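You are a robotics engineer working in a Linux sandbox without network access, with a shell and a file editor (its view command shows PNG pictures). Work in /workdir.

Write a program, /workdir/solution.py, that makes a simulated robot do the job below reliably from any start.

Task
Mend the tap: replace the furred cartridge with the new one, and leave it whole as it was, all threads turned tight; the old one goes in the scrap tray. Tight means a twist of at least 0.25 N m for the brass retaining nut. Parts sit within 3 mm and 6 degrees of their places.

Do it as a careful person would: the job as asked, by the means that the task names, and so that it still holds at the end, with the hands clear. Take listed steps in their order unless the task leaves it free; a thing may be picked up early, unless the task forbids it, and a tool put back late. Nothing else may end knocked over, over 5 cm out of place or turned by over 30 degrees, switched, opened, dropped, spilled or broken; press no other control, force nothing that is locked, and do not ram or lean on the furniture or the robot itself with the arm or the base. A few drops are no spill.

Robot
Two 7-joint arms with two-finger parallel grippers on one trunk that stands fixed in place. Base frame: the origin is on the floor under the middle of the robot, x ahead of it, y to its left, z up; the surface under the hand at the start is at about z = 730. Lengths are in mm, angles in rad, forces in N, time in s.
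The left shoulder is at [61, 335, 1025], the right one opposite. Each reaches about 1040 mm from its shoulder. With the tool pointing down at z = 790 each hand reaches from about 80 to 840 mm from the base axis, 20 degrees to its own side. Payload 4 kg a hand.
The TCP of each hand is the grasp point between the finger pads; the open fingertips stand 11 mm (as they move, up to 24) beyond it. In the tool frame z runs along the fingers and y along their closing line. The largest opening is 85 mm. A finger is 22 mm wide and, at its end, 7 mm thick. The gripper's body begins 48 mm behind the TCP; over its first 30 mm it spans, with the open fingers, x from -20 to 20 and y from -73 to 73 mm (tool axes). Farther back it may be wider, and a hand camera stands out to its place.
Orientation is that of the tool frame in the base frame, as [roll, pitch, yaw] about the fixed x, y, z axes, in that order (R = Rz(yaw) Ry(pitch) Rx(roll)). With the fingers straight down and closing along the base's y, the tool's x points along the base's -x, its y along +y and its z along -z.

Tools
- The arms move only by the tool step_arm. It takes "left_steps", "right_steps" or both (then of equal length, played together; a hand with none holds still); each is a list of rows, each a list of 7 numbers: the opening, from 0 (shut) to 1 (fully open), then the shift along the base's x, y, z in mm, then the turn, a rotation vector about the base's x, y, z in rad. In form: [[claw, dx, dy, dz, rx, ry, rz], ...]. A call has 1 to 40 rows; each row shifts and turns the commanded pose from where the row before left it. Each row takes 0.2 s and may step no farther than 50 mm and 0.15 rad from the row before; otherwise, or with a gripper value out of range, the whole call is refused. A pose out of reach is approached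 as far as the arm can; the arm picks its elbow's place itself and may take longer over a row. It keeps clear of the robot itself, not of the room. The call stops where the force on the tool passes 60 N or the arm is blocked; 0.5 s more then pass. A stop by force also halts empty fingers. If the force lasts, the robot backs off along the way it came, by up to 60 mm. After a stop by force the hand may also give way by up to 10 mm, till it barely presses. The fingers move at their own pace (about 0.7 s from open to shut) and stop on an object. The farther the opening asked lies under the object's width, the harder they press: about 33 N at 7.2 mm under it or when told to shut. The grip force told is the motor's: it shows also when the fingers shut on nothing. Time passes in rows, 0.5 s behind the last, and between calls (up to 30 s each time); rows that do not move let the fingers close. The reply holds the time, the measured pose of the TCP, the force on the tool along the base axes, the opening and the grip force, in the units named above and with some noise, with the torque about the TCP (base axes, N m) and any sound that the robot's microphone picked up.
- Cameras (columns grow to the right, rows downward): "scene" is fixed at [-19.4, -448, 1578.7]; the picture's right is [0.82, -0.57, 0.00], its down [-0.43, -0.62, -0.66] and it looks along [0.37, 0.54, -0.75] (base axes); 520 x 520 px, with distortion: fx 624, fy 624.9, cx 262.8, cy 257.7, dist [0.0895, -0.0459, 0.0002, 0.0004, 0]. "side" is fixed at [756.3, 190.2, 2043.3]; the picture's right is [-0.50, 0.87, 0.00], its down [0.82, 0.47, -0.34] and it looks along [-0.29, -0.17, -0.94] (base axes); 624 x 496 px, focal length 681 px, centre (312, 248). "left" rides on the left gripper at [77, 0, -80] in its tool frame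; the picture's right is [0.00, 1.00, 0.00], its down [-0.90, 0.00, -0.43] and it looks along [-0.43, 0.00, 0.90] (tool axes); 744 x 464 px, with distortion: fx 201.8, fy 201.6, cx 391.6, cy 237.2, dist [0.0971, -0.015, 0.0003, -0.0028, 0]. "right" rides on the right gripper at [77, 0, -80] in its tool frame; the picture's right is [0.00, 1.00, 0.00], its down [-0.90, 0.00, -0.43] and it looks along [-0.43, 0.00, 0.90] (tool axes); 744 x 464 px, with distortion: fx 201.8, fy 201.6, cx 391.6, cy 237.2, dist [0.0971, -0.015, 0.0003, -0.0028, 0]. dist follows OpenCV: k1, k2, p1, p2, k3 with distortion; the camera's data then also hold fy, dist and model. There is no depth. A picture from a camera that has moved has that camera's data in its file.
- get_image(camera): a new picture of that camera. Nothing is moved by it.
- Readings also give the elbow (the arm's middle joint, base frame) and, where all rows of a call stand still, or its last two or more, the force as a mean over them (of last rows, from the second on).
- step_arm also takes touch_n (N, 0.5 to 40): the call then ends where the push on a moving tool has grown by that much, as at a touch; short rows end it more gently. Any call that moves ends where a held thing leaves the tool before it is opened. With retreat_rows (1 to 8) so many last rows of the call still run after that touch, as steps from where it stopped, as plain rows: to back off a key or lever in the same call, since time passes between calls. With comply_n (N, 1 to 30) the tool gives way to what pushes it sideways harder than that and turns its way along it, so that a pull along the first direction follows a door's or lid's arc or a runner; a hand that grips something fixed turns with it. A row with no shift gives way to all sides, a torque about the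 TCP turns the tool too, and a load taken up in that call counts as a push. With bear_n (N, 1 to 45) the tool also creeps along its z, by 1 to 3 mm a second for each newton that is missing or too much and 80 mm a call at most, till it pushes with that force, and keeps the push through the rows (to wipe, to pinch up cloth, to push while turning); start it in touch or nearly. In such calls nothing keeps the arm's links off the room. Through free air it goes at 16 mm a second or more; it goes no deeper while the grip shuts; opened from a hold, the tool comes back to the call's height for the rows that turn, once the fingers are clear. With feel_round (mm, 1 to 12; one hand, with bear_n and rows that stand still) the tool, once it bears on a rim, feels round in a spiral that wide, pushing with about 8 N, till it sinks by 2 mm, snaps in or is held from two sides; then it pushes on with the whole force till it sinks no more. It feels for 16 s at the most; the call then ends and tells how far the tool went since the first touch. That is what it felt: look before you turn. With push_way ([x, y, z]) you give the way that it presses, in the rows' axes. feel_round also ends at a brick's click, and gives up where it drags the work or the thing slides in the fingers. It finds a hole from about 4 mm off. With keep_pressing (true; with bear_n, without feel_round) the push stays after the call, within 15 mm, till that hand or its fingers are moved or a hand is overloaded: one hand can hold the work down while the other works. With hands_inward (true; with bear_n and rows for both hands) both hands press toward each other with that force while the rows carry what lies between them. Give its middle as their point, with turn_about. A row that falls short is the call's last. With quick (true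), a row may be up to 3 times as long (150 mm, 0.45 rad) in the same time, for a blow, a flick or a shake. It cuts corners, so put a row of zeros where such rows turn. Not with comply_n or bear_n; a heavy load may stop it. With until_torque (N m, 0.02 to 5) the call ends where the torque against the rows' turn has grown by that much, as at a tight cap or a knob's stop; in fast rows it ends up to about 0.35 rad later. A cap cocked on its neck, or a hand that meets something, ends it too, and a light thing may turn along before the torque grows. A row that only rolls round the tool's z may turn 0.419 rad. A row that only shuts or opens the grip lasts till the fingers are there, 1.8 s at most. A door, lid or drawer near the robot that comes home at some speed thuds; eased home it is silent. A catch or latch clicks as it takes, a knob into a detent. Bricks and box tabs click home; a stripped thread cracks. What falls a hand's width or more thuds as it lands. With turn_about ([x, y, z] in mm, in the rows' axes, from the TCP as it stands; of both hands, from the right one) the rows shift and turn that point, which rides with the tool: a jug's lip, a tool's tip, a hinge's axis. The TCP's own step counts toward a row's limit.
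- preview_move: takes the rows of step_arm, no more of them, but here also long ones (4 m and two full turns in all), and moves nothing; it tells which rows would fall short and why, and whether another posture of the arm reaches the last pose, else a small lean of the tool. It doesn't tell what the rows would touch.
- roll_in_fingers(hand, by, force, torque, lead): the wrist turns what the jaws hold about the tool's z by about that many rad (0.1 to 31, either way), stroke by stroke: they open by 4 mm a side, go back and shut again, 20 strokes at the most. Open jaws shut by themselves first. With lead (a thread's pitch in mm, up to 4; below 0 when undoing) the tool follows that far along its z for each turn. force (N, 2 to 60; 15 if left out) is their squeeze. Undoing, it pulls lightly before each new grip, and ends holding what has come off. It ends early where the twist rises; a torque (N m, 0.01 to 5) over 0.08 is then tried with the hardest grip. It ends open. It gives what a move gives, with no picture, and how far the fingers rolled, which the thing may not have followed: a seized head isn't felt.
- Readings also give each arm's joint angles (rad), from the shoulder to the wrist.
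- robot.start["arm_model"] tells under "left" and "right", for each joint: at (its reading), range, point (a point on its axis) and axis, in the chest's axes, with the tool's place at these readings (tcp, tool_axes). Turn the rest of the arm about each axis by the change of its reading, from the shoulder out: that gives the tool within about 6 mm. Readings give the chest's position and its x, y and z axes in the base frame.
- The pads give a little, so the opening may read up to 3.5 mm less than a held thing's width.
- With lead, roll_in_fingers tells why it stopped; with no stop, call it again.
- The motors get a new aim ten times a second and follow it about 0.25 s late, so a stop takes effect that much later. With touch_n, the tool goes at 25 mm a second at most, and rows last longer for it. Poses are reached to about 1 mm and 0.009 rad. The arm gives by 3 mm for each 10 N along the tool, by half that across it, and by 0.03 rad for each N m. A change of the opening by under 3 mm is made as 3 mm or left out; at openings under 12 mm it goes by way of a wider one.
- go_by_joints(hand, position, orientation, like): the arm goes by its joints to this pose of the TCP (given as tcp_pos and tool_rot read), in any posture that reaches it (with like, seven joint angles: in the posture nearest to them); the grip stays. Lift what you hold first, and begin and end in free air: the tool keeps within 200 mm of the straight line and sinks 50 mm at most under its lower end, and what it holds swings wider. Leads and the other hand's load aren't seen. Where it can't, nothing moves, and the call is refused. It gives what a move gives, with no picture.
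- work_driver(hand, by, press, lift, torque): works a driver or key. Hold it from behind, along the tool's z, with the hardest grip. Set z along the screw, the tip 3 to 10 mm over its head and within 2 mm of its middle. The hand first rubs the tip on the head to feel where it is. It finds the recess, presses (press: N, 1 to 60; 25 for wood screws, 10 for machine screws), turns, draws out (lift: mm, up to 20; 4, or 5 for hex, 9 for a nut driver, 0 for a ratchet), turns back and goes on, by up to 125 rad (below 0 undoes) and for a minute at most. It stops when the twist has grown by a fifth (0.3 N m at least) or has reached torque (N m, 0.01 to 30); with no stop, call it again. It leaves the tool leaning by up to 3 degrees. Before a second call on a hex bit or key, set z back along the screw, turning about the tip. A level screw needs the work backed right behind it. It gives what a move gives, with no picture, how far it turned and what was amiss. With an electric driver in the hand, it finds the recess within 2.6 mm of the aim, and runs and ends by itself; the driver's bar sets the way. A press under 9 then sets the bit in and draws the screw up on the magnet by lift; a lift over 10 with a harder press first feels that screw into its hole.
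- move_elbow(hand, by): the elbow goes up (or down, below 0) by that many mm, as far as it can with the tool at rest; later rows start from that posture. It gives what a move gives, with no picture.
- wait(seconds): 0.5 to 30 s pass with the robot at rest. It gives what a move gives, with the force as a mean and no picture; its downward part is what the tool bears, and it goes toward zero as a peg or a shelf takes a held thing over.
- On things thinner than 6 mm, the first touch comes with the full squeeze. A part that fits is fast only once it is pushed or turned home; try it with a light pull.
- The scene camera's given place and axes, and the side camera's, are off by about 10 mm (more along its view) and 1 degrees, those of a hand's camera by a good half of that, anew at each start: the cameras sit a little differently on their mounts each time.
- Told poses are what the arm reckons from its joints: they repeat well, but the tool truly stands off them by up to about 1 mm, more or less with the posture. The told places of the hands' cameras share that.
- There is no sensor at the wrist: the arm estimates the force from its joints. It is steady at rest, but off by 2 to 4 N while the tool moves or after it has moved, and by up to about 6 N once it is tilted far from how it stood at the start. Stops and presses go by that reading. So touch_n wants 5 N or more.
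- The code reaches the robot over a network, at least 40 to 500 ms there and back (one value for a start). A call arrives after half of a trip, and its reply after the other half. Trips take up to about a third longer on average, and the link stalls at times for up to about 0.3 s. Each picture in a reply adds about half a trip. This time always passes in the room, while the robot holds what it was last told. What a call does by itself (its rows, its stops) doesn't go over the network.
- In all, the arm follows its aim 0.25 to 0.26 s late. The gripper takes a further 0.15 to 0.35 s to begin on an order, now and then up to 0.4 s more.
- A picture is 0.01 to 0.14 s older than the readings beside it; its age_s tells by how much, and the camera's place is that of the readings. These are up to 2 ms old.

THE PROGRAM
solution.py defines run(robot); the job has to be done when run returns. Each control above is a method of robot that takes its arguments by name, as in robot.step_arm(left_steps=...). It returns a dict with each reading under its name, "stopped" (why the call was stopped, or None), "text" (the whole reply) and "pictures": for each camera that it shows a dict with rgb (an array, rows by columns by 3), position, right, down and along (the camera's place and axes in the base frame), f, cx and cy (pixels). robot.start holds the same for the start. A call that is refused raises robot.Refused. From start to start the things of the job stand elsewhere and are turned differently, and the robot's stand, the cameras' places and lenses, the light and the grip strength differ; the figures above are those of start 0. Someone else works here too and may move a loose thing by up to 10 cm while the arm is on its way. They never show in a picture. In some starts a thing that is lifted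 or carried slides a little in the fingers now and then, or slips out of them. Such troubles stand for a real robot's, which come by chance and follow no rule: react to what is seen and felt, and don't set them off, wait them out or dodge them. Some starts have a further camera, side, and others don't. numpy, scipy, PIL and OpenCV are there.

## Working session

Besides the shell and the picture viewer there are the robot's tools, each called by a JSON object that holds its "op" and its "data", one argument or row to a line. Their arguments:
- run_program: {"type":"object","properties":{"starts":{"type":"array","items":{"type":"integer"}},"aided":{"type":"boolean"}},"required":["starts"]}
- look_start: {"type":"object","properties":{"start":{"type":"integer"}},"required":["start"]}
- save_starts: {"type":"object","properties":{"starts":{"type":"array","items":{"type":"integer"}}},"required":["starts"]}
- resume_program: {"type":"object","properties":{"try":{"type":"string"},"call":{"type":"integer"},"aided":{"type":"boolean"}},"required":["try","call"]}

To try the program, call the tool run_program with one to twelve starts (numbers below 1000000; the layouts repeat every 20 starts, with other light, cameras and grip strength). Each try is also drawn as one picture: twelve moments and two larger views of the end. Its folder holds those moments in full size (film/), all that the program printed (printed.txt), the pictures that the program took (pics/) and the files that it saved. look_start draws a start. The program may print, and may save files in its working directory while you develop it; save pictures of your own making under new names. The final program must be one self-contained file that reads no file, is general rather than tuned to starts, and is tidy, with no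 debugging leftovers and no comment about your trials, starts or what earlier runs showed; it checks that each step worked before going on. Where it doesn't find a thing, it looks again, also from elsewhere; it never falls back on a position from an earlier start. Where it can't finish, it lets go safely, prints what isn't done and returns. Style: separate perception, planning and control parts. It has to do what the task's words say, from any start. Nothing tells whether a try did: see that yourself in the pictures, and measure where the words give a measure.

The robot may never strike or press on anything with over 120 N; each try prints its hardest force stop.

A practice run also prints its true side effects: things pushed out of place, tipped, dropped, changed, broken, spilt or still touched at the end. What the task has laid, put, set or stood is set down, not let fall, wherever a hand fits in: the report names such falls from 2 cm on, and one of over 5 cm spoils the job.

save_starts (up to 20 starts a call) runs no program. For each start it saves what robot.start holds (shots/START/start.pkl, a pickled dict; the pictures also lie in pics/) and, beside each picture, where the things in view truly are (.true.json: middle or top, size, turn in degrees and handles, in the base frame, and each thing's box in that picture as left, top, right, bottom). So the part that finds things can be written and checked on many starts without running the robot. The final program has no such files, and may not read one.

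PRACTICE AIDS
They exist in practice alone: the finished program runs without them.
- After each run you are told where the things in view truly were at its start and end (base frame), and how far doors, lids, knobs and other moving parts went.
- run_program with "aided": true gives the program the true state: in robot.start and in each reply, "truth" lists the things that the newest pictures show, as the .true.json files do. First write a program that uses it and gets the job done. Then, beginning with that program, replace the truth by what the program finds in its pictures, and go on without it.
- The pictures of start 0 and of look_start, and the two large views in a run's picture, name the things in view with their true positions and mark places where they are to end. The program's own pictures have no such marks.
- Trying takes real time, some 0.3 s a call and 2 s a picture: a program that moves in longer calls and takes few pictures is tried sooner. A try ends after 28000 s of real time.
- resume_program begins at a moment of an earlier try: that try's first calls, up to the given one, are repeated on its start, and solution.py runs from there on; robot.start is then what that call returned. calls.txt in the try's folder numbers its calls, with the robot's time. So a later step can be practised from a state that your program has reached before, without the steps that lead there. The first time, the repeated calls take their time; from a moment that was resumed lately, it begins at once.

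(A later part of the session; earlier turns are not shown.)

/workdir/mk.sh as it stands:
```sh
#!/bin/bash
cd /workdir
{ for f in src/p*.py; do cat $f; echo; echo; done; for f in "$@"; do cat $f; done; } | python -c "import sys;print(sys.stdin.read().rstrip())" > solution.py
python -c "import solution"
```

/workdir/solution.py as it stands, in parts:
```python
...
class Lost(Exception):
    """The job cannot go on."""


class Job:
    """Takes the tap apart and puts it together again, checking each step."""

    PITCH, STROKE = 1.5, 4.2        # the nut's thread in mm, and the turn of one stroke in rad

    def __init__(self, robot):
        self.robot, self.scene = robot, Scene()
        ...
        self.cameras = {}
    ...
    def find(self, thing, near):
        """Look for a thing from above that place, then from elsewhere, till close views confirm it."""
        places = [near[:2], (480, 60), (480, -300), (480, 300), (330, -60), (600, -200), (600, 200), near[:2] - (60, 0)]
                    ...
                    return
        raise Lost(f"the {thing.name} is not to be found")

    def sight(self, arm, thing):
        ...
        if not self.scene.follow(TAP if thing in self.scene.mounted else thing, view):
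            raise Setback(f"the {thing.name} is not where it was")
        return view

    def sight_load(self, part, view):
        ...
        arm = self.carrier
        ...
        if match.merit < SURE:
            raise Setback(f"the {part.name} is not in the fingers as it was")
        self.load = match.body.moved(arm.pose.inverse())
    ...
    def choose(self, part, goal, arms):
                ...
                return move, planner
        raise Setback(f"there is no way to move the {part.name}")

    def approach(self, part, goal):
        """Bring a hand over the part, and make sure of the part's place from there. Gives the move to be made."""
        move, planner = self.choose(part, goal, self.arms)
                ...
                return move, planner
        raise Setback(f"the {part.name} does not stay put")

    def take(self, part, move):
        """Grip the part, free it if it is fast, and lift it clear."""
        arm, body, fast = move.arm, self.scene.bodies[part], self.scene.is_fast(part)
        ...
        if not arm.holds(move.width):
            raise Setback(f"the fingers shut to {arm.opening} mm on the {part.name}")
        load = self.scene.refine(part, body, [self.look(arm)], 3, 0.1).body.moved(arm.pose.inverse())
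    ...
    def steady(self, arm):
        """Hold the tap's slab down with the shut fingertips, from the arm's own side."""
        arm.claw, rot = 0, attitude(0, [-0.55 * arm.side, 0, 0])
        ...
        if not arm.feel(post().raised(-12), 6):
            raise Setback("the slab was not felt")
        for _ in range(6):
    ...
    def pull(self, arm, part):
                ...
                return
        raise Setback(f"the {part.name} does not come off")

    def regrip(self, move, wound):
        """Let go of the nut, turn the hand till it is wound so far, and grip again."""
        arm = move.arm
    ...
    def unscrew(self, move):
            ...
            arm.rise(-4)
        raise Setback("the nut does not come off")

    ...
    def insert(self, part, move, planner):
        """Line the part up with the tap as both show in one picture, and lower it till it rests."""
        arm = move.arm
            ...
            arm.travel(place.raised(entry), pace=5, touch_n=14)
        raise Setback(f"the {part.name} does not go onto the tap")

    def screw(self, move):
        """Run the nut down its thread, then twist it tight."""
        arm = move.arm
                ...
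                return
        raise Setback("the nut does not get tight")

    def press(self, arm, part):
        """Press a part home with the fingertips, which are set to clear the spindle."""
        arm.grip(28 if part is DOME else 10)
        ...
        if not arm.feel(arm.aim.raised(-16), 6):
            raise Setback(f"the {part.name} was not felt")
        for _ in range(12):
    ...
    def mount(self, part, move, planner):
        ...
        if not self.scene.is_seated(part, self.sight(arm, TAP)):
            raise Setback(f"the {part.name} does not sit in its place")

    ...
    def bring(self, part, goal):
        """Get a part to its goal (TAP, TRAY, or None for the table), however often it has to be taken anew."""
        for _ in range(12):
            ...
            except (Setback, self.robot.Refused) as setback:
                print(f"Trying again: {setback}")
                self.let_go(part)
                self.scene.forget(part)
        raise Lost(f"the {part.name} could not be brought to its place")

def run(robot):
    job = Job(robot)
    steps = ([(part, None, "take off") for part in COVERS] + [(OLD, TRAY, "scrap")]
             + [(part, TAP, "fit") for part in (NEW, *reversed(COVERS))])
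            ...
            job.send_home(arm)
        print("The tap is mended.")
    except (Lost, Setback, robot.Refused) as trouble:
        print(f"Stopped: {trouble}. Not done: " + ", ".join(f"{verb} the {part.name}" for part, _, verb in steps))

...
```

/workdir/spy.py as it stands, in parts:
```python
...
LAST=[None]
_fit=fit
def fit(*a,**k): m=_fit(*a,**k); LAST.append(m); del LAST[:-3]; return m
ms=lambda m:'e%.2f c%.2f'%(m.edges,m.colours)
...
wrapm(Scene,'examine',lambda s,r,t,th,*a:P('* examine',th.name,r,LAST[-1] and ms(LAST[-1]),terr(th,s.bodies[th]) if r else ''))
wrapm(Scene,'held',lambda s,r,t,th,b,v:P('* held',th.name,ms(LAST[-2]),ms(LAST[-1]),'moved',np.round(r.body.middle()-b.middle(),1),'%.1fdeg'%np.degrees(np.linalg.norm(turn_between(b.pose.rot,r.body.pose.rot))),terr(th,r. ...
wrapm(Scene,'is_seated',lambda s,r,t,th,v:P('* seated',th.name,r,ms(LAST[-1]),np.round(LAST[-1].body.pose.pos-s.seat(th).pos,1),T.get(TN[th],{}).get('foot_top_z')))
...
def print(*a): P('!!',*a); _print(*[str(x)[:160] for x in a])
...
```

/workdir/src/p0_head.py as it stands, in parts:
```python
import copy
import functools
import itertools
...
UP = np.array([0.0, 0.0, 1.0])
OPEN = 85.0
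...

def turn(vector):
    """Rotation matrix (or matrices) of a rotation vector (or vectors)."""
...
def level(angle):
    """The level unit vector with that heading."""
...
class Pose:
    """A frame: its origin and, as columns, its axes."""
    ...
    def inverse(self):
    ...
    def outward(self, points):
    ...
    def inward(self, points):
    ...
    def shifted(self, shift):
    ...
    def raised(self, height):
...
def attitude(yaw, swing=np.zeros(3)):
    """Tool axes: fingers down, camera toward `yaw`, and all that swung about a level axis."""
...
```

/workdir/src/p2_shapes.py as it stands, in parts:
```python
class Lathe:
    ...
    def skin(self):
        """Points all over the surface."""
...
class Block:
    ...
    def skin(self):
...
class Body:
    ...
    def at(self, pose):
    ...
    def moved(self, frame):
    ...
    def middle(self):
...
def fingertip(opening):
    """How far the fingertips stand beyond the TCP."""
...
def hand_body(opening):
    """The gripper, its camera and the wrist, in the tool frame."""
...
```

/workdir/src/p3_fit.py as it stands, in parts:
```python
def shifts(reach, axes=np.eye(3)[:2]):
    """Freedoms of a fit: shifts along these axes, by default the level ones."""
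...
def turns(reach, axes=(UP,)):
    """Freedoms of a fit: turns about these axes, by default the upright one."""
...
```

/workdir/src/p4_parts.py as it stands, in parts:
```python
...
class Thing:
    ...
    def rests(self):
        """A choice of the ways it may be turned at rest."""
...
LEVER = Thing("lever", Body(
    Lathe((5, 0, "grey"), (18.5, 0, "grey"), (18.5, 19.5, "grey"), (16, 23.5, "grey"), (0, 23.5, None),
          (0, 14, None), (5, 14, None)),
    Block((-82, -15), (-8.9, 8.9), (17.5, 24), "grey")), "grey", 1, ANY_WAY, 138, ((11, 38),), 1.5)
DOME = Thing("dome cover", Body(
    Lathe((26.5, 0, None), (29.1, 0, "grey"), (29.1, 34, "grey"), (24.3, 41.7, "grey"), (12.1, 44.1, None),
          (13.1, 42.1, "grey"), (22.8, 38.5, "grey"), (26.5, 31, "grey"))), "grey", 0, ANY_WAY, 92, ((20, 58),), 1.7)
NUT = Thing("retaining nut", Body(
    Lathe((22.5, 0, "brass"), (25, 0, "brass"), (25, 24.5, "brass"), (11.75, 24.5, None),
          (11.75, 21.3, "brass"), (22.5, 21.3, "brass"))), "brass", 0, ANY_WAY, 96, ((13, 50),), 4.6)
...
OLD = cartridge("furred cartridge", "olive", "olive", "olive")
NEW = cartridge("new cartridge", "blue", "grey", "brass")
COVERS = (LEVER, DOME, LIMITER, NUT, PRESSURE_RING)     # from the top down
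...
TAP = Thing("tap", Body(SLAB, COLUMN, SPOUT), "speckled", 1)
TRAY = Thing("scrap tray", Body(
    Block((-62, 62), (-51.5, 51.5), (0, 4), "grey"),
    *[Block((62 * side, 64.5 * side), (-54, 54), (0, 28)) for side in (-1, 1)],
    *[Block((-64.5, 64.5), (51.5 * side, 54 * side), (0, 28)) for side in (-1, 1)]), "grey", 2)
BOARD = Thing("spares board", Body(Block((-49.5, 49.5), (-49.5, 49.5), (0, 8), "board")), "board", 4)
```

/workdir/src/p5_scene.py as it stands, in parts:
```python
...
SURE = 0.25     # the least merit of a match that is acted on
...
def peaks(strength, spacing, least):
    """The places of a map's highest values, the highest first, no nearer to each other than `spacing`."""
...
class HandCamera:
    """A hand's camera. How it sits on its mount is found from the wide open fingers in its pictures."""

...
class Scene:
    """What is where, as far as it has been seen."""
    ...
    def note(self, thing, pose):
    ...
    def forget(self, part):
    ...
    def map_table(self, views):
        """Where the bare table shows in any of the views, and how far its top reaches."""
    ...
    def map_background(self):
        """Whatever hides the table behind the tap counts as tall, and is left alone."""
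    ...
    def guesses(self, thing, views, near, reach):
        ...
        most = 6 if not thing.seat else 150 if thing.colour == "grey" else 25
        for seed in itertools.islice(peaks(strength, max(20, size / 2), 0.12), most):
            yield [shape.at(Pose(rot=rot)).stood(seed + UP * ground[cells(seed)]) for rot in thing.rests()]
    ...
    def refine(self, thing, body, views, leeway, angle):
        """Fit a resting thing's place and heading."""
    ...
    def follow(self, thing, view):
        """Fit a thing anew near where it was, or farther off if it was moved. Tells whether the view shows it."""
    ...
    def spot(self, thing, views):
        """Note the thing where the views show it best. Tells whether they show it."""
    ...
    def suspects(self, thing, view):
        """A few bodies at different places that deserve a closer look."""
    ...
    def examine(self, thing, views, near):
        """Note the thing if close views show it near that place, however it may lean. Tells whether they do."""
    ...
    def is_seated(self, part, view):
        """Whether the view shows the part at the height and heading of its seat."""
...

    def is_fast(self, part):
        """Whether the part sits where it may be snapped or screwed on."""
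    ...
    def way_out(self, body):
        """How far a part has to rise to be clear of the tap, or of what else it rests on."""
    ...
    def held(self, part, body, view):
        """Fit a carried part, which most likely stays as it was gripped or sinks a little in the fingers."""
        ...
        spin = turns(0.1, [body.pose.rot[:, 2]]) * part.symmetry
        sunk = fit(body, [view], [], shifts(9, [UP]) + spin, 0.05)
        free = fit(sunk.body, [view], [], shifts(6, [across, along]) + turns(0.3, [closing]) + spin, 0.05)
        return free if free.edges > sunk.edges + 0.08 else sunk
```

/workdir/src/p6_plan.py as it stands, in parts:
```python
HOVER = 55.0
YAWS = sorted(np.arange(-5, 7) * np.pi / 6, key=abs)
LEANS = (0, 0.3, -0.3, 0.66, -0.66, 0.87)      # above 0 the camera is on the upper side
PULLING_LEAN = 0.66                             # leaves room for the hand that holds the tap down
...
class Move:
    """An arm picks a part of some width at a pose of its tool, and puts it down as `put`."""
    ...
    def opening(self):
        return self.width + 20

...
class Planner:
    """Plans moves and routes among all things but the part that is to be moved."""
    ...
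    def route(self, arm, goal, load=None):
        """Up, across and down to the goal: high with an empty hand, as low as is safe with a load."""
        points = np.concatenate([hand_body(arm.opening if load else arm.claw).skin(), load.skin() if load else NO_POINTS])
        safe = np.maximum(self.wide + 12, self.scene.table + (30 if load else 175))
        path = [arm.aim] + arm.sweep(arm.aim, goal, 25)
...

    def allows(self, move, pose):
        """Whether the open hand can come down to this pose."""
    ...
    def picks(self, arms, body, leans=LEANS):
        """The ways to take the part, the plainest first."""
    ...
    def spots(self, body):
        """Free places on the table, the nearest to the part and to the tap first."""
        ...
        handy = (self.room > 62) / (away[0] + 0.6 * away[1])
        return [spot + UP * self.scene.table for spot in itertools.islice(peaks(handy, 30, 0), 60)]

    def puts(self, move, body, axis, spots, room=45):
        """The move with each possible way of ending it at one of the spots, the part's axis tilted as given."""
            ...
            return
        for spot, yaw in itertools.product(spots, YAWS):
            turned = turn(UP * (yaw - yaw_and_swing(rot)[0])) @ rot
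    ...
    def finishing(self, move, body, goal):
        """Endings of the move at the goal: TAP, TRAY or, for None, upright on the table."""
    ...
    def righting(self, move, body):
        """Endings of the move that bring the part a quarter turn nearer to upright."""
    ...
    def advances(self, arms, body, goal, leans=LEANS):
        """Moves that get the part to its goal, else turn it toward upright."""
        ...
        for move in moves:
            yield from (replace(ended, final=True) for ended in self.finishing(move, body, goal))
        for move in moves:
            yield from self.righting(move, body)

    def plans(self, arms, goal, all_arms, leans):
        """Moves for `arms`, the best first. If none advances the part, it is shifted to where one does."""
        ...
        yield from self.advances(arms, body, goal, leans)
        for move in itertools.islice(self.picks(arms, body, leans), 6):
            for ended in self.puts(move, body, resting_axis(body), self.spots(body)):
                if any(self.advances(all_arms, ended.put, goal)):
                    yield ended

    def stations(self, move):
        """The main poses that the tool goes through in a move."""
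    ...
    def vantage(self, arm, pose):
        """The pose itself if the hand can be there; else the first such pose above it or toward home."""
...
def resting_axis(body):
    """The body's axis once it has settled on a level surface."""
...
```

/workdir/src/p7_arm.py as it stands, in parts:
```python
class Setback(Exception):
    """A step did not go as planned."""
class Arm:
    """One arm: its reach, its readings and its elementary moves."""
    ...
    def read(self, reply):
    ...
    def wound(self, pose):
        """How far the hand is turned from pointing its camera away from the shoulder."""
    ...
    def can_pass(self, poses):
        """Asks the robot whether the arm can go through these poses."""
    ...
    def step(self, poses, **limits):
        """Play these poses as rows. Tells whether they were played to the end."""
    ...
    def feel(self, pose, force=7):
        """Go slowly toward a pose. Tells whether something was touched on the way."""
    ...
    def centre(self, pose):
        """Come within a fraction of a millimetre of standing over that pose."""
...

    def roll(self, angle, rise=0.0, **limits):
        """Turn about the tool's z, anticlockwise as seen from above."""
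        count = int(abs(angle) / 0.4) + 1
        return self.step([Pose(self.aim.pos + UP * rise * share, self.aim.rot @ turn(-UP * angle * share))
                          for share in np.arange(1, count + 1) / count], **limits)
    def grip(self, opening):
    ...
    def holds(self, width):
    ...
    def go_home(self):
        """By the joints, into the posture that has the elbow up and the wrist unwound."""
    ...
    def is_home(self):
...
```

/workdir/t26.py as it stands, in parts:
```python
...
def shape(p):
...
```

```bash
cd /workdir; cp -r src src_021; python - <<'E'
def sub(path,old,new):
    s=open(path).read(); assert s.count(old)==1,(path,old,s.count(old)); open(path,'w').write(s.replace(old,new))
p='src/p5_scene.py'
sub(p,'''        sunk = fit(body, [view], [], shifts(9, [UP]) + spin, 0.05)
        free = fit(sunk.body, [view], [], shifts(6, [across, along]) + turns(0.3, [closing]) + spin, 0.05)
        return free if free.edges > sunk.edges + 0.08 else sunk
''','''        kept = fit(body, [view], [], shifts(1, [UP]) + spin, 0.05)
        sunk = [fit(body.moved(Pose(-UP * depth)), [view], [], shifts(3, [UP]) + spin, 0.05) for depth in range(4, 30, 6)]
        sunk = max(sunk, key=lambda match: match.merit)
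        best = sunk if sunk.merit > kept.merit + 0.04 else kept
        swung = [fit(match.body, [view], [], shifts(6, [across, along]) + turns(0.3, [closing]) + spin, 0.05)
                 for match in (kept, sunk)]
        swung = max(swung, key=lambda match: match.merit)
        return swung if swung.merit > best.merit + 0.08 else best
''')
p='src/p6_plan.py'
sub(p,'for spot, yaw in itertools.product(spots, YAWS):','for yaw, spot in itertools.product(YAWS, spots):')
sub(p,'np.maximum(self.wide + 12,','np.maximum(self.wide + 20,')
E
cat > src/p8_job.py <<'E'
class Lost(Exception):
    """The job cannot go on."""


class Job:
    """Takes the tap apart and puts it together again, checking each step."""

    PITCH, STROKE = 1.5, 4.2        # the nut's thread in mm, and the turn of one stroke in rad
    TIGHT = 0.35                    # the twist in N m that the nut has to have borne

    def __init__(self, robot):
        self.robot, self.scene = robot, Scene()
        self.arms = [Arm(robot, "right"), Arm(robot, "left")]
        self.cameras = {}
        self.carrier = self.load = None     # the arm that carries a part, and that part in its tool frame
        self.steadier = None                # the arm that holds the tap down
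        self.missing = {}                   # the things that have to be found anew, and where they last were

    # Getting about

    def travel(self, arm, goal, planner=None):
        planner = planner or Planner(self.scene)
        arm.travel(*planner.route(arm, goal, self.load if arm is self.carrier else None))

    def send_home(self, arm):
        if not arm.is_home():
            self.travel(arm, arm.home)
            arm.go_home()

    def other(self, arm):
        return self.arms[arm is self.arms[0]]

    # Looking

    def picture(self, arm):
        return self.robot.get_image(camera=arm.hand)["pictures"][arm.hand]

    def look(self, arm):
        return self.cameras[arm].view(self.picture(arm), hand_body(arm.opening).at(arm.pose))

    def look_at(self, point, lean=0.0):
        """A view by the nearer hand from that point, or from as near to it as the hand can get."""
        arm = min(self.arms, key=lambda arm: np.linalg.norm(point - arm.shoulder))
        self.send_home(self.other(arm))
        arm.claw, planner = OPEN, Planner(self.scene)
        self.travel(arm, planner.vantage(arm, Pose(point, attitude(0, [0, -lean, 0]))), planner)
        return self.look(arm)

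    def calibrate(self, arm):
        """Take pictures of the table till they tell how the hand's camera sits. Gives them as views."""
        shots = []
        for pose in (arm.home, Pose([520, 190 * arm.side, 1090], attitude(0, [0, -0.45, 0])),
                     arm.home.raised(-100), Pose(arm.home.pos, attitude(-0.8 * arm.side))):
            arm.travel(pose)
            shots.append((self.picture(arm), hand_body(OPEN).at(arm.pose)))
            if len(shots) > 1:
                self.cameras[arm] = HandCamera([picture for picture, _ in shots], shots[0][1].pose, self.scene.table)
                if self.cameras[arm].trusted:
                    break
        arm.travel(arm.home)
        return [self.cameras[arm].view(*shot) for shot in shots]

    def survey(self):
        """Map the table and find what stands on it."""
        for arm in self.arms:
            arm.go_home()
        views = [view for arm in self.arms for view in self.calibrate(arm)]
        self.scene.map_table(views)
        for thing in (TAP, TRAY, BOARD, NEW):
            if not self.scene.spot(thing, views) and thing is not BOARD:
                self.find(thing, np.array([480.0, 0.0, 0.0]))
            if thing is TAP:
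                self.scene.map_background()

    def find(self, thing, near):
        """Look for a thing from above that place, then from elsewhere, till close views confirm it."""
        if thing is not TAP:
            self.scene.forget(thing)
        places = [near[:2], (480, 60), (480, -300), (480, 300), (330, -60), (600, -200), (600, 200), near[:2] - (60, 0)]
        for place in places:
            view = self.look_at(np.array([*place, self.scene.table + 250]), 0.3)
            for body in self.scene.suspects(thing, view):
                above = np.array([*body.middle()[:2], body.skin()[:, 2].max() + 90])
                views = [self.look_at(above + [0, aside, 0]) for aside in (-35, 35)]
                if self.scene.examine(thing, views, body.middle()):
                    return
        raise Lost(f"the {thing.name} is not to be found")

    def sight(self, thing, view):
        """Check that a thing is about where it was, and note where exactly."""
        thing = TAP if thing in self.scene.mounted else thing
        if not self.scene.follow(thing, view):
            self.missing[thing] = self.scene.bodies[thing].middle()
            raise Setback(f"the {thing.name} is not where it was")

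    def sight_load(self, part, view):
        """Check that the part is still in the fingers, and note how."""
        arm = self.carrier
        match = self.scene.held(part, self.load.moved(arm.pose), view)
        if match.merit < SURE or arm.opening < 3:
            raise Setback(f"the {part.name} is not in the fingers as it was")
        self.load = match.body.moved(arm.pose.inverse())

    # Taking

    def choose(self, part, goal, arms):
        """The best move that the robot can make, with the other arm out of its way."""
        fast = self.scene.is_fast(part)
        leans = LEANS if not fast else [0] if part is NUT else [PULLING_LEAN]
        planner = Planner(self.scene, part)
        for move in itertools.islice(planner.plans(arms, goal, self.arms, leans), 25):
            if not self.steadier:
                self.send_home(self.other(move.arm))
            if move.arm.can_pass(planner.stations(move)):
                return move, planner
        self.missing[part] = self.scene.bodies[part].middle()
        raise Setback(f"there is no way to move the {part.name}")

    def approach(self, part, goal):
        """Bring a hand over the part, and make sure of the part's place from there. Gives the move to be made."""
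        move, planner = self.choose(part, goal, self.arms)
        arm = move.arm
        if self.scene.is_fast(part) and part is not NUT:
            self.send_home(arm)
            self.steady(self.other(arm))
        for _ in range(3):
            arm.claw = move.opening
            self.travel(arm, move.pick.raised(HOVER), planner)
            self.sight(part, self.look(arm))
            move, planner = self.choose(part, goal, [arm])
            off = arm.pose.inverse() @ move.pick.raised(HOVER)
            if np.linalg.norm(off.pos) < 20 and np.trace(off.rot) > 2.9:
                return move, planner
        raise Setback(f"the {part.name} does not stay put")

    def take(self, part, move):
        """Grip the part, free it if it is fast, and lift it clear."""
        arm, body, fast = move.arm, self.scene.bodies[part], self.scene.is_fast(part)
        self.missing[part] = body.middle()
        arm.claw = move.opening
        arm.travel(move.pick.raised(HOVER - 5))
        arm.travel(move.pick.raised(8), pace=5, touch_n=10)
        arm.travel(move.pick, pace=4, touch_n=10)
        arm.centre(move.pick)
        arm.grip(0)
        if not arm.holds(move.width):
            raise Setback(f"the fingers shut to {arm.opening} mm on the {part.name}")
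        load = self.scene.refine(part, body, [self.look(arm)], 3, 0.1).body.moved(arm.pose.inverse())
        if fast and part is NUT:
            self.unscrew(move)
        elif fast:
            self.pull(part, move)
        self.scene.forget(part)
        self.carrier, self.load = arm, load
        arm.travel(arm.aim.raised(self.scene.way_out(load.moved(arm.pose))), pace=5, touch_n=14)
        self.release_tap()

    def steady(self, arm):
        """Hold the tap's slab down with the shut fingertips, from the arm's own side."""
        arm.claw, rot = 0, attitude(0, [-0.55 * arm.side, 0, 0])

        def post(height):
            tip = self.scene.bodies[TAP].pose.outward(np.array([-46, 48 * arm.side, 26 + height]))
            return Pose(tip - rot[:, 2] * fingertip(0), rot)

        self.travel(arm, post(160))
        self.sight(TAP, self.look(arm))
        self.steadier = arm
        arm.travel(post(160), post(40), post(12))
        if not arm.feel(post(-12), 6):
            raise Setback("the slab was not felt")
        for _ in range(6):
            if arm.support < 14:
                arm.rise(-1.5)

    def release_tap(self):
        """Draw back the hand that holds the tap down."""
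        arm, self.steadier = self.steadier, None
        if arm:
            clear = arm.aim.raised(15).shifted(-200 * arm.aim.rot[:, 2])
            if not arm.move(arm.aim.raised(15), clear):
                arm.travel(clear)
            self.send_home(arm)

    def pull(self, part, move):
        arm = move.arm
        start = arm.pose.pos[2]
        while arm.holds(move.width) and arm.support > -48 and not arm.stopped:
            arm.rise(2)
            if "pop" in arm.heard or arm.pose.pos[2] - start > 15:
                return
        raise Setback(f"the {part.name} does not come off")

    def regrip(self, move, wound):
        """Let go of the nut, turn the hand till it is wound so far, and grip again."""
        arm = move.arm
        arm.grip(move.opening)
        arm.roll(wound - arm.wound(arm.aim))
        arm.centre(Pose(self.scene.seat(NUT).pos, arm.aim.rot))
        arm.grip(0)

    def unscrew(self, move):
        """Undo the nut stroke by stroke till it follows a light pull."""
        arm = move.arm
        for _ in range(9):
            self.regrip(move, -self.STROKE / 2)
            arm.roll(self.STROKE, self.PITCH)
            height, support = arm.pose.pos[2], arm.support
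            arm.rise(4)
            if arm.pose.pos[2] - height > 2.5 and support - arm.support < 5:
                return
            arm.rise(-4)
        raise Setback("the nut does not come off")

    # Putting down

    def set_down(self, part, move, planner, base):
        """Lower the part till it rests on the table or, if that is the base, in the tray."""
        arm = move.arm
        for _ in range(4):
            self.travel(arm, move.place(self.load.pose).raised(32), planner)
            view = self.look(arm)
            self.sight_load(part, view)
            if base is TRAY:
                before = self.scene.bodies[TRAY].pose.pos
                self.sight(TRAY, view)
                shift = self.scene.bodies[TRAY].pose.pos - before
                move, planner = replace(move, put=move.put.moved(Pose(shift))), Planner(self.scene, part)
                if np.linalg.norm(shift) > 12:
                    continue
            place = move.place(self.load.pose)
            arm.travel(place.raised(26))
            if arm.feel(place.raised(-8)) and abs(arm.pose.pos[2] - place.pos[2]) < 5 and arm.holds(move.width):
                self.open_hand(move)
                self.scene.note(part, move.put.pose)
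                return
        raise Setback(f"the {part.name} does not come to rest where it should")

    def open_hand(self, move):
        move.arm.grip(move.opening)
        self.carrier = self.load = None
        move.arm.travel(move.arm.aim.raised(HOVER), pace=20)

    def insert(self, part, move, planner):
        """Line the part up with the tap as both show in one picture, and lower it till it rests."""
        arm = move.arm
        entry = self.scene.way_out(move.put)
        for aside in [0, 0] + [1.5 * level(angle) for angle in (0, np.pi, np.pi / 2, -np.pi / 2)]:
            before = move.put.pose.pos
            self.travel(arm, move.place(self.load.pose).shifted([-35, 0, entry + 5]), planner)
            view = self.look(arm)
            self.sight_load(part, view)
            self.sight(TAP, view)
            seat, planner = self.scene.seat(part), Planner(self.scene, part)
            move = replace(move, put=move.put.at(seat if part.symmetry else Pose(seat.pos, move.put.pose.rot)))
            if np.linalg.norm(seat.pos - before) > 10:
                continue
            place = move.place(self.load.pose).shifted(aside)
            arm.travel(place.raised(entry).shifted([-35, 0, 0]), place.raised(entry))
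            for height in np.linspace(entry - 10, -5, int(entry / 14) + 2):
                arm.centre(place)
                if arm.feel(place.raised(height)):
                    break
            if abs(arm.pose.pos[2] - place.pos[2] - part.proud) < 2.5 and arm.holds(move.width):
                return
            arm.travel(place.raised(entry), pace=5, touch_n=14)
        raise Setback(f"the {part.name} does not go onto the tap")

    def screw(self, move):
        """Run the nut down its thread, then twist it tight."""
        arm = move.arm
        for stroke in range(10):
            self.regrip(move, self.STROKE / 2)
            arm.rise(-1)
            if arm.roll(-self.STROKE, self.PITCH, until_torque=0.45):
                arm.rise(1)
            elif self.tighten(move):
                if stroke < 2:
                    raise Setback("the nut sits cocked on its thread")
                return
        raise Setback("the nut does not get tight")

    def tighten(self, move):
        """Twist the nut in small steps. Tells whether it bore the twist, judged by what letting go relieves."""
        arm = move.arm
        self.regrip(move, 0)
        slack = arm.twist
        for _ in range(15):
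            if arm.twist - slack < self.TIGHT + 0.07:
                arm.roll(-0.025)
        taut = arm.twist
        arm.grip(move.opening)
        return taut - arm.twist > self.TIGHT

    def press(self, arm, part):
        """Press a part home with the fingertips, which are set to clear the spindle."""
        arm.grip(28 if part is DOME else 10)
        top = self.scene.seat(part).pos + UP * (part.shape.points[:, 2].max() + fingertip(arm.claw))
        arm.travel(Pose(top + UP * 10, arm.aim.rot))
        if not arm.feel(arm.aim.raised(-16), 6):
            raise Setback(f"the {part.name} was not felt")
        for _ in range(12):
            if "snap" not in arm.heard and arm.support < 46:
                arm.rise(-3)
        clear = Pose(top + UP * 35, arm.aim.rot)
        if not arm.move(clear, pace=12):
            arm.travel(clear)

    def mount(self, part, move, planner):
        """Put the part in its place on the tap, make it fast and look that it sits there."""
        arm = move.arm
        self.insert(part, move, planner)
        self.carrier = self.load = None
        self.missing[part] = self.scene.seat(part).pos
        self.scene.note(part, self.scene.seat(part))
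        if part is NUT:
            self.screw(move)
        self.open_hand(move)
        if part in (DOME, LEVER):
            self.press(arm, part)
        self.scene.mounted.append(part)
        if part is NUT:
            self.send_home(arm)
        self.travel(arm, Pose(self.scene.bodies[TAP].pose.pos + UP * 205, attitude(0)))
        view = self.look(arm)
        self.sight(TAP, view)
        if not self.scene.is_seated(part, view):
            raise Setback(f"the {part.name} does not sit in its place")

    # The job as a whole

    def let_go(self, part):
        """Set down what is still carried, open the hands and take them home."""
        arm = self.carrier
        if arm:
            arm.grip(0)
            if arm.opening > 3:
                planner = Planner(self.scene, part)
                arm.move(*planner.way_down(arm, self.load))
                arm.feel(arm.aim.raised(self.scene.table - arm.aim.pos[2]))
            self.missing[part] = arm.pose.pos
        self.carrier = self.load = None
        for arm in self.arms:
            if arm is not self.steadier and not arm.is_home():
                arm.grip(max(arm.claw, arm.opening + 15))
                arm.rise(HOVER, pace=20)
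        self.release_tap()
        for arm in self.arms:
            self.send_home(arm)

    def advance(self, part, goal):
        """Make one move with the part. Tells whether that was the last."""
        for thing in sorted(self.missing, key=lambda thing: thing.seat):
            self.find(thing, self.missing[thing])
            del self.missing[thing]
        move, planner = self.approach(part, goal)
        self.take(part, move)
        if move.final and goal is TAP:
            self.mount(part, move, planner)
        else:
            self.set_down(part, move, planner, goal if move.final else None)
            self.sight(part, self.look(move.arm))
        del self.missing[part]
        return move.final and (goal is not TRAY or self.scene.is_scrapped(part))

    def bring(self, part, goal):
        """Get a part to its goal (TAP, TRAY, or None for the table), however often it has to be taken anew."""
        for _ in range(12):
            try:
                if self.advance(part, goal):
                    return
            except (Setback, self.robot.Refused) as setback:
                print(f"Trying again: {setback}")
                with contextlib.suppress(Setback, self.robot.Refused):
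                    self.let_go(part)
        raise Lost(f"the {part.name} could not be brought to its place")


def run(robot):
    job = Job(robot)
    steps = ([(part, None, "take off") for part in COVERS] + [(OLD, TRAY, "scrap")]
             + [(part, TAP, "fit") for part in (NEW, *reversed(COVERS))])
    try:
        job.survey()
        while steps:
            job.bring(*steps[0][:2])
            steps.pop(0)
        print("The tap is mended.")
    except (Lost, Setback, robot.Refused) as trouble:
        print(f"Stopped: {trouble}. Not done: " + ", ".join(f"{verb} the {part.name}" for part, _, verb in steps))
    with contextlib.suppress(Setback, robot.Refused):
        for arm in job.arms:
            job.send_home(arm)
E
python - <<'E'
def sub(path,old,new):
    s=open(path).read(); assert s.count(old)==1,(path,old,s.count(old)); open(path,'w').write(s.replace(old,new))
import os; os.chdir('/workdir')
sub('src/p0_head.py','import copy\n','import contextlib\nimport copy\n')
p='src/p7_arm.py'
sub(p,'''    def roll(self, angle, rise=0.0, **limits):
        """Turn about the tool's z, anticlockwise as seen from above."""
        count = int(abs(angle) / 0.4) + 1
''','''    def roll(self, angle, pitch=0.0, **limits):
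        """Turn about the tool's z, anticlockwise as seen from above, following a thread of that pitch."""
        count, rise = int(abs(angle) / 0.4) + 1, pitch * angle / (2 * np.pi)
''')
p='src/p6_plan.py'
sub(p,'return self.width + 20','return min(self.width + 20, OPEN)')
sub(p,'''    def allows(self, move, pose):''','''    def way_down(self, arm, load):
        """A route to just above a free spot where the load can be set down as it is held."""
        body = load.moved(arm.pose)
        for move in self.puts(Move(arm, arm.opening, arm.pose), body, resting_axis(body), self.spots(body)):
            return self.route(arm, move.place(load.pose).raised(40), load)
        return self.route(arm, Pose(self.spots(body)[0] + UP * 130, arm.aim.rot), load)

    def allows(self, move, pose):''')
p='src/p5_scene.py'
sub(p,'''    def is_fast(self, part):''','''    def is_scrapped(self, part):
        inside = self.bodies[TRAY].pose.inward(self.bodies[part].middle())
        return np.all(np.abs(inside) < [55, 45, 50])

    def is_fast(self, part):''')
sub('spy.py',"'* held',th.name,ms(LAST[-2]),ms(LAST[-1]),","'* held',th.name,ms(LAST[-8]),'->',ms(r),")
sub('spy.py',"del LAST[:-3]","del LAST[:-9]")
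E
./mk.sh spy.py
```

```text
(no output)
```

```bash
cd /workdir; python - <<'E'
def sub(path,old,new):
    s=open(path).read(); assert s.count(old)==1,(path,old,s.count(old)); open(path,'w').write(s.replace(old,new))
p='src/p8_job.py'
sub(p,'''        self.carrier, self.load = arm, load
        arm.travel(arm.aim.raised(self.scene.way_out(load.moved(arm.pose))), pace=5, touch_n=14)
''','''        arm.travel(arm.aim.raised(self.scene.way_out(load.moved(arm.pose))), pace=5, touch_n=14)
        self.carrier, self.load = arm, load
''')
p='src/p6_plan.py'
sub(p,'''            yield from (replace(ended, final=True) for ended in self.finishing(move, body, goal))
        for move in moves:
            yield from self.righting(move, body)
''','''            yield from (replace(ended, final=True) for ended in first(2, self.finishing(move, body, goal)))
        for move in moves:
            yield from first(2, self.righting(move, body))
''')
sub(p,'''        for move in itertools.islice(self.picks(arms, body, leans), 6):
            for ended in self.puts(move, body, resting_axis(body), self.spots(body)):
                if any(self.advances(all_arms, ended.put, goal)):
                    yield ended
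''','''        for move in first(6, self.picks(arms, body, leans)):
            endings = self.puts(move, body, resting_axis(body), self.spots(body))
            yield from first(2, (ended for ended in endings if any(self.advances(all_arms, ended.put, goal))))
''')
sub(p,'itertools.islice(peaks(handy, 30, 0), 60)','first(60, peaks(handy, 30, 0))')
sub('src/p8_job.py','itertools.islice(planner.plans(arms, goal, self.arms, leans), 25)','first(30, planner.plans(arms, goal, self.arms, leans))')
sub('src/p5_scene.py','itertools.islice(peaks(strength, max(20, size / 2), 0.12), most)','first(most, peaks(strength, max(20, size / 2), 0.12))')
sub('src/p0_head.py','''def turn(vector):''','''def first(count, items):
    return itertools.islice(items, count)


def turn(vector):''')
E
./mk.sh spy.py
```

```text
(no output)
```

{"op": "run_program", "data": {
  "starts": [60,61,63,64,65,62],
  "aided": true
}}

```text
start 60: the program ran to its end; ended at 911 s after 629 calls; force stops 0; side effects: none; picture: runs/022_start60/film.png
truly, at the start (base frame, mm): new cartridge middle [309.0, 232.0, 747.0], turned 56.0 degrees; chrome dome cover middle [431.0, -20.0, 845.0], turned -90.0 degrees; chrome tap lever middle [400.0, -20.0, 881.0], turned -90.0 degrees; scrap tray top [407.0, -274.0, 734.0], turned -119.0 degrees; scrap tray middle [407.0, -274.0, 744.0], turned -119.0 degrees; mixer tap body middle [415.0, -20.0, 783.0], turned -90.0 degrees; spares board middle [428.0, 207.0, 734.0], turned -126.0 degrees; mixer tap leaflet middle [694.0, 91.0, 863.0], turned -95.0 degrees
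truly, at the end (base frame, mm): new cartridge middle [431.0, -20.0, 841.0], turned 169.0 degrees; red limiter ring middle [431.0, -20.0, 855.0], turned -91.0 degrees; chrome dome cover middle [431.0, -20.0, 845.0], turned -90.0 degrees; chrome tap lever middle [400.0, -20.0, 881.0], turned -90.0 degrees; furred cartridge middle [406.0, -274.0, 773.0], turned -90.0 degrees; scrap tray top [407.0, -274.0, 734.0], turned -119.0 degrees; scrap tray middle [407.0, -274.0, 744.0], turned -119.0 degrees; spares board middle [428.0, 207.0, 734.0], turned -126.0 degrees; mixer tap leaflet middle [694.0, 91.0, 863.0], turned -95.0 degrees
Trying again: the new cartridge does not go onto the tap
The tap is mended.

start 61: the program ran to its end; ended at 900 s after 191 calls; force stops 0; side effects: none; picture: runs/022_start61/film.png
truly, at the start (base frame, mm): new cartridge middle [552.0, 160.0, 769.0], turned -35.0 degrees; chrome dome cover middle [581.0, -70.0, 845.0], turned -90.0 degrees; chrome tap lever middle [550.0, -70.0, 881.0], turned -90.0 degrees; scrap tray top [530.0, -333.0, 734.0], turned -127.0 degrees; scrap tray middle [530.0, -333.0, 744.0], turned -127.0 degrees; spares board middle [592.0, 263.0, 734.0], turned -128.0 degrees; mixer tap body middle [565.0, -70.0, 783.0], turned -90.0 degrees
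truly, at the end (base frame, mm): new cartridge middle [552.0, 160.0, 769.0], turned -35.0 degrees; chrome dome cover middle [581.0, -70.0, 845.0], turned -90.0 degrees; chrome tap lever middle [550.0, -70.0, 881.0], turned -90.0 degrees; scrap tray top [530.0, -333.0, 734.0], turned -127.0 degrees; scrap tray middle [530.0, -333.0, 744.0], turned -127.0 degrees; spares board middle [592.0, 263.0, 734.0], turned -128.0 degrees; mixer tap body middle [565.0, -70.0, 783.0], turned -90.0 degrees
Trying again: there is no way to move the lever
Trying again: there is no way to move the lever
Trying again: there is no way to move the lever
Trying again: there is no way to move the lever
Trying again: there is no way to move the lever
Trying again: there is no way to move the lever
Trying again: there is no way to move the lever
Trying again: there is no way to move the lever
Trying again: there is no way to move the lever
Trying again: the right hand did not arrive (None)
Trying again: there is no way to move the lever
Trying again: there is no way to move the lever
Stopped: the lever could not be brought to its place. Not done: take off the lever, take off the dome cover, take off the limiter ring, take off the retaining n

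start 63: the program ran to its end; ended at 1032 s after 335 calls; force stops 0; side effects: none; picture: runs/022_start63/film.png
truly, at the start (base frame, mm): new cartridge middle [484.0, 341.0, 747.0], turned -38.0 degrees; chrome dome cover middle [581.0, -20.0, 845.0], turned -90.0 degrees; chrome tap lever middle [550.0, -20.0, 881.0], turned -90.0 degrees; scrap tray top [484.0, -320.0, 734.0], turned -116.0 degrees; spares board middle [435.0, 235.0, 734.0], turned -128.0 degrees; scrap tray middle [484.0, -320.0, 744.0], turned -116.0 degrees; mixer tap body middle [565.0, -20.0, 783.0], turned -90.0 degrees
truly, at the end (base frame, mm): new cartridge middle [484.0, 341.0, 747.0], turned -38.0 degrees; red limiter ring middle [581.0, -20.0, 855.0], turned -90.0 degrees; chrome dome cover middle [581.0, -20.0, 845.0], turned -90.0 degrees; chrome tap lever middle [544.0, -159.0, 743.0], turned -93.0 degrees; furred cartridge middle [581.0, -20.0, 841.0], turned -90.0 degrees; scrap tray top [484.0, -320.0, 734.0], turned -116.0 degrees; scrap tray middle [484.0, -320.0, 744.0], turned -116.0 degrees; spares board middle [435.0, 235.0, 734.0], turned -128.0 degrees
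Trying again: there is no way to move the dome cover
Trying again: the dome cover does not stay put
Trying again: the dome cover does not stay put
Trying again: the dome cover does not stay put
Trying again: the dome cover does not stay put
Trying again: the dome cover is not where it was
Trying again: there is no way to move the dome cover
Trying again: the dome cover is not where it was
Trying again: there is no way to move the dome cover
Trying again: the dome cover is not where it was
Trying again: there is no way to move the dome cover
Trying again: the dome cover does not stay put
Stopped: the dome cover could not be brought to its place. Not done: take off the dome cover, take off the limiter ring, take off the retaining nut, take off th

start 64: the program ran to its end; ended at 895 s after 314 calls; force stops 0; side effects: none; picture: runs/022_start64/film.png
truly, at the start (base frame, mm): new cartridge middle [465.0, 299.0, 769.0], turned 154.0 degrees; chrome dome cover middle [631.0, -70.0, 845.0], turned -90.0 degrees; chrome tap lever middle [600.0, -70.0, 881.0], turned -90.0 degrees; scrap tray top [513.0, -376.0, 734.0], turned -56.0 degrees; scrap tray middle [513.0, -376.0, 744.0], turned -56.0 degrees; mixer tap body middle [615.0, -70.0, 783.0], turned -90.0 degrees; spares board middle [543.0, 158.0, 734.0], turned -80.0 degrees
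truly, at the end (base frame, mm): new cartridge middle [465.0, 299.0, 769.0], turned 154.0 degrees; black pressure ring middle [496.0, -222.0, 734.0], turned -90.0 degrees; red limiter ring middle [493.0, -142.0, 734.0], turned -90.0 degrees; brass retaining nut middle [663.0, -309.0, 742.0], turned 130.0 degrees; chrome dome cover middle [462.0, -14.0, 752.0], turned -90.0 degrees; chrome tap lever middle [611.0, -207.0, 743.0], turned -88.0 degrees; furred cartridge middle [515.0, -375.0, 773.0], turned -90.0 degrees; scrap tray top [513.0, -376.0, 734.0], turned -56.0 degrees; scrap tray middle [513.0, -376.0, 744.0], turned -56.0 degrees; spares board middle [543.0, 158.0, 734.0], turned -80.0 degrees; mixer tap body middle [616.0, -70.0, 783.0], turned -90.0 degrees
Trying again: there is no way to move the new cartridge
Trying again: there is no way to move the new cartridge
Trying again: there is no way to move the new cartridge
Trying again: there is no way to move the new cartridge
Trying again: there is no way to move the new cartridge
Trying again: there is no way to move the new cartridge
Trying again: there is no way to move the new cartridge
Trying again: there is no way to move the new cartridge
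Trying again: there is no way to move the new cartridge
Trying again: there is no way to move the new cartridge
Trying again: there is no way to move the new cartridge
Trying again: there is no way to move the new cartridge
Stopped: the new cartridge could not be brought to its place. Not done: fit the new cartridge, fit the pressure ring, fit the retaining nut, fit the limiter rin

start 65: the program ran to its end; ended at 919 s after 202 calls; force stops 0; side effects: none; picture: runs/022_start65/film.png
truly, at the start (base frame, mm): new cartridge middle [537.0, 193.0, 747.0], turned 104.0 degrees; chrome dome cover middle [531.0, -70.0, 845.0], turned -90.0 degrees; chrome tap lever middle [500.0, -70.0, 881.0], turned -90.0 degrees; scrap tray top [531.0, -312.0, 734.0], turned -123.0 degrees; spares board middle [424.0, 217.0, 734.0], turned -78.0 degrees; scrap tray middle [531.0, -312.0, 744.0], turned -123.0 degrees; mixer tap body middle [515.0, -70.0, 783.0], turned -90.0 degrees
truly, at the end (base frame, mm): new cartridge middle [537.0, 193.0, 747.0], turned 104.0 degrees; chrome dome cover middle [531.0, -70.0, 845.0], turned -90.0 degrees; chrome tap lever middle [500.0, -70.0, 881.0], turned -90.0 degrees; scrap tray top [531.0, -312.0, 734.0], turned -123.0 degrees; scrap tray middle [531.0, -312.0, 744.0], turned -123.0 degrees; spares board middle [424.0, 217.0, 734.0], turned -78.0 degrees; mixer tap body middle [515.0, -70.0, 783.0], turned -90.0 degrees
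Trying again: there is no way to move the lever
Trying again: there is no way to move the lever
Trying again: there is no way to move the lever
Trying again: there is no way to move the lever
Trying again: there is no way to move the lever
Trying again: there is no way to move the lever
Trying again: there is no way to move the lever
Trying again: there is no way to move the lever
Trying again: there is no way to move the lever
Trying again: there is no way to move the lever
Trying again: there is no way to move the lever
Trying again: there is no way to move the lever
Stopped: the lever could not be brought to its place. Not done: take off the lever, take off the dome cover, take off the limiter ring, take off the retaining n

start 62: the program ran to its end; ended at 891 s after 560 calls; force stops 0; side effects: none; picture: runs/022_start62/film.png
truly, at the start (base frame, mm): new cartridge middle [367.0, 184.0, 769.0], turned 95.0 degrees; chrome dome cover middle [531.0, -70.0, 845.0], turned -90.0 degrees; chrome tap lever middle [500.0, -70.0, 881.0], turned -90.0 degrees; scrap tray top [505.0, -385.0, 734.0], turned -85.0 degrees; spares board middle [499.0, 164.0, 734.0], turned -71.0 degrees; mixer tap body middle [515.0, -70.0, 783.0], turned -90.0 degrees; scrap tray middle [505.0, -385.0, 744.0], turned -85.0 degrees
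truly, at the end (base frame, mm): new cartridge middle [533.0, -70.0, 841.0], turned 99.0 degrees; red limiter ring middle [532.0, -70.0, 855.0], turned -90.0 degrees; brass retaining nut middle [532.0, -70.0, 838.0], turned -128.0 degrees; chrome dome cover middle [532.0, -70.0, 845.0], turned -30.0 degrees; chrome tap lever middle [501.0, -70.0, 881.0], turned -90.0 degrees; furred cartridge middle [506.0, -384.0, 773.0], turned -90.0 degrees; scrap tray top [505.0, -385.0, 734.0], turned -85.0 degrees; scrap tray middle [505.0, -385.0, 744.0], turned -85.0 degrees; spares board middle [499.0, 164.0, 734.0], turned -71.0 degrees; mixer tap body middle [517.0, -70.0, 783.0], turned -89.0 degrees
Trying again: the new cartridge does not go onto the tap
Trying again: the right hand did not arrive (stopped in row 5 (right hand): the held thing left the tool; the commanded pose is now the measured one)
The tap is mended.
```

```bash
cd /workdir; for s in 61 65 63 64; do echo == $s; grep -E '^\*|^!!|preview' runs/022_start$s/out.txt | awk '/!!/{n++} n<2' | cut -c1-210 | tail -n +5 | tail -12; done
```

```text
== 61
* plan lever right [573. -71. 895.] [ 0.01  0.   -0.66] -> [593.  66. 730.] 0 True 0.1s
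* follow tap True e0.41 c0.81 e0.43 c0.81 err [-1.1 -0.5 -0.5] tilt 0/0 0s
* follow tap True e0.36 c0.73 e0.35 c0.74 err [-0.  -0.5 -0.5] tilt 0/0 0s
  #26 preview right hand would fall short: row 4, 5, 6 (row 4: the arm would meet the other arm; short by 112.0 mm and 0.0 rad; no clear posture reaches the last pose from here)
  #27 preview right hand would fall short: row 4, 5, 6 (row 4: the arm would meet the other arm; short by 116.0 mm and 0.0 rad; no clear posture reaches the last pose from here; it does with the tool turned by 
  #28 preview right hand would fall short: row 4, 5, 6 (row 4: the arm would meet the other arm; short by 112.0 mm and 0.0 rad; no clear posture reaches the last pose from here)
  #29 preview right hand would fall short: row 4, 5, 6 (row 4: the arm would meet the other arm; short by 116.0 mm and 0.0 rad; no clear posture reaches the last pose from here; it does with the tool turned by 
!! Trying again: there is no way to move the lever
* search lever ['e0.52 c0.90 [565. -71. 882.]'] err [-0.2 -0.8 -1. ] tilt 0/0 40s
* search lever ['e0.73 c0.75 [494. -68. 767.]'] err [ -41.    -0.2 -114.1] tilt 90/0 16s
* examine lever True e0.79 c0.73 err [ -41.    -0.2 -114.1] tilt 90/0
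== 65
* plan lever right [522. -70. 895.] [ 0.01  0.01 -0.66] -> [575.  69. 730.] 0 True 0.1s
* follow tap True e0.41 c0.83 e0.45 c0.85 err [-0.3  0.1 -0.5] tilt 0/0 0s
* follow tap True e0.41 c0.73 e0.47 c0.72 err [-0.7  0.1 -0.5] tilt 0/0 0s
  #24 preview right hand would fall short: row 4, 5, 6 (row 4: the arm would meet the other arm; short by 115.0 mm and 0.017 rad; no clear posture reaches the last pose from here; it does with the tool turned b
  #25 preview right hand would fall short: row 4, 5, 6 (row 4: the arm would meet the other arm; short by 114.0 mm and 0.017 rad; no clear posture reaches the last pose from here; it does with the tool turned b
  #26 preview right hand would fall short: row 4, 5, 6 (row 4: the arm would meet the other arm; short by 115.0 mm and 0.017 rad; no clear posture reaches the last pose from here; it does with the tool turned b
  #27 preview right hand would fall short: row 4, 5, 6 (row 4: the arm would meet the other arm; short by 114.0 mm and 0.017 rad; no clear posture reaches the last pose from here; it does with the tool turned b
!! Trying again: there is no way to move the lever
* search lever ['e0.65 c0.78 [ 290. -263.  740.]'] err [-196.1 -187.  -139. ] tilt 180/0 41s
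* search lever ['e0.23 c0.84 [ 277. -304.  740.]'] err [-223.1 -248.9 -139. ] tilt 180/0 8s
* examine lever True e0.41 c0.72 err [-220.8 -256.7 -143.6] tilt 154/0
== 63
* search dome cover ['e0.21 c0.80 [ 314. -359.  759.]'] err [-266.1 -339.7  -86. ] tilt 90/0 4s
* examine dome cover True e0.58 c0.76 err [-257.1 -340.8  -82.6] tilt 71/0
* plan dome cover right [ 329. -361.  772.] [ 0.  -0.   0.3] -> [ 437. -111.  759.] 90 False 0.3s
* search dome cover ['e0.65 c0.82 [ 328. -214.  759.]'] err [-254.3 -194.9  -86. ] tilt 90/0 4s
* follow dome cover True  e0.60 c0.82 err [-254.3 -194.9  -86. ] tilt 90/0 4s
* plan dome cover right [ 330. -212.  767.] [ 0.72 -0.44  0.5 ] -> [ 663. -222.  730.] 0 False 0.1s
* search dome cover ['e0.34 c0.87 [ 312. -331.  759.]'] err [-269.6 -310.7  -86. ] tilt 90/0 5s
* follow dome cover True  e0.21 c0.77 err [-269.6 -310.7  -86. ] tilt 90/0 5s
* plan dome cover right [ 315. -333.  767.] [-0.59  0.37  0.55] -> [ 663. -222.  730.] 0 False 0.1s
* search dome cover ['e0.59 c0.67 [ 338. -270.  759.]'] err [-243.5 -250.5  -86. ] tilt 90/0 3s
* follow dome cover True  e0.10 c0.64 err [-243.5 -250.5  -86. ] tilt 90/0 3s
* plan dome cover right [ 341. -268.  767.] [ 0.65 -0.4   0.52] -> [ 663. -222.  730.] 0 False 0.1s
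== 64
* held pressure ring e0.65 c0.80 -> e0.65 c0.80 moved [ 0.   0.  -0.4] 0.0deg err [-1.   0.6 -0.4] tilt 0/0
* follow pressure ring True  e0.65 c0.72 err [-0.7 -0.1 -0.2] tilt 0/0 0s
* plan furred cartridge right [630. -70. 867.] [ 0.  0. -0.] -> [ 513. -372.  734.] 0 True 0.1s
* follow tap True e0.47 c0.76 e0.44 c0.73 err [-2.  -0.2 -0.5] tilt 0/0 0s
* plan furred cartridge right [630. -70. 867.] [ 0.  0. -0.] -> [ 513. -372.  734.] 0 True 0.1s
* held furred cartridge e0.50 c0.58 -> e0.63 c0.62 moved [-3.2 -0.  -4.7] 3.2deg err [-3.8  0.6 -4.7] tilt 3/0
* follow scrap tray True  e0.41 c0.74 err [-0.2  1.   0. ] tilt 0/0 0s
* follow furred cartridge True  e0.51 c0.69 err [-0.4 -0.6  0.5] tilt 0/0 0s
!! Trying again: there is no way to move the new cartridge
* search new cartridge ['e0.51 c0.48 [465. 297. 759.]'] err [-0.4 -1.6  0.5] tilt 0/0 1s
* search new cartridge ['e0.56 c0.64 [464. 298. 759.]'] err [-0.5 -1.2  0.5] tilt 0/0 3s
* examine new cartridge True e0.58 c0.64 err [-0.5 -1.2  0.5] tilt 0/0
```

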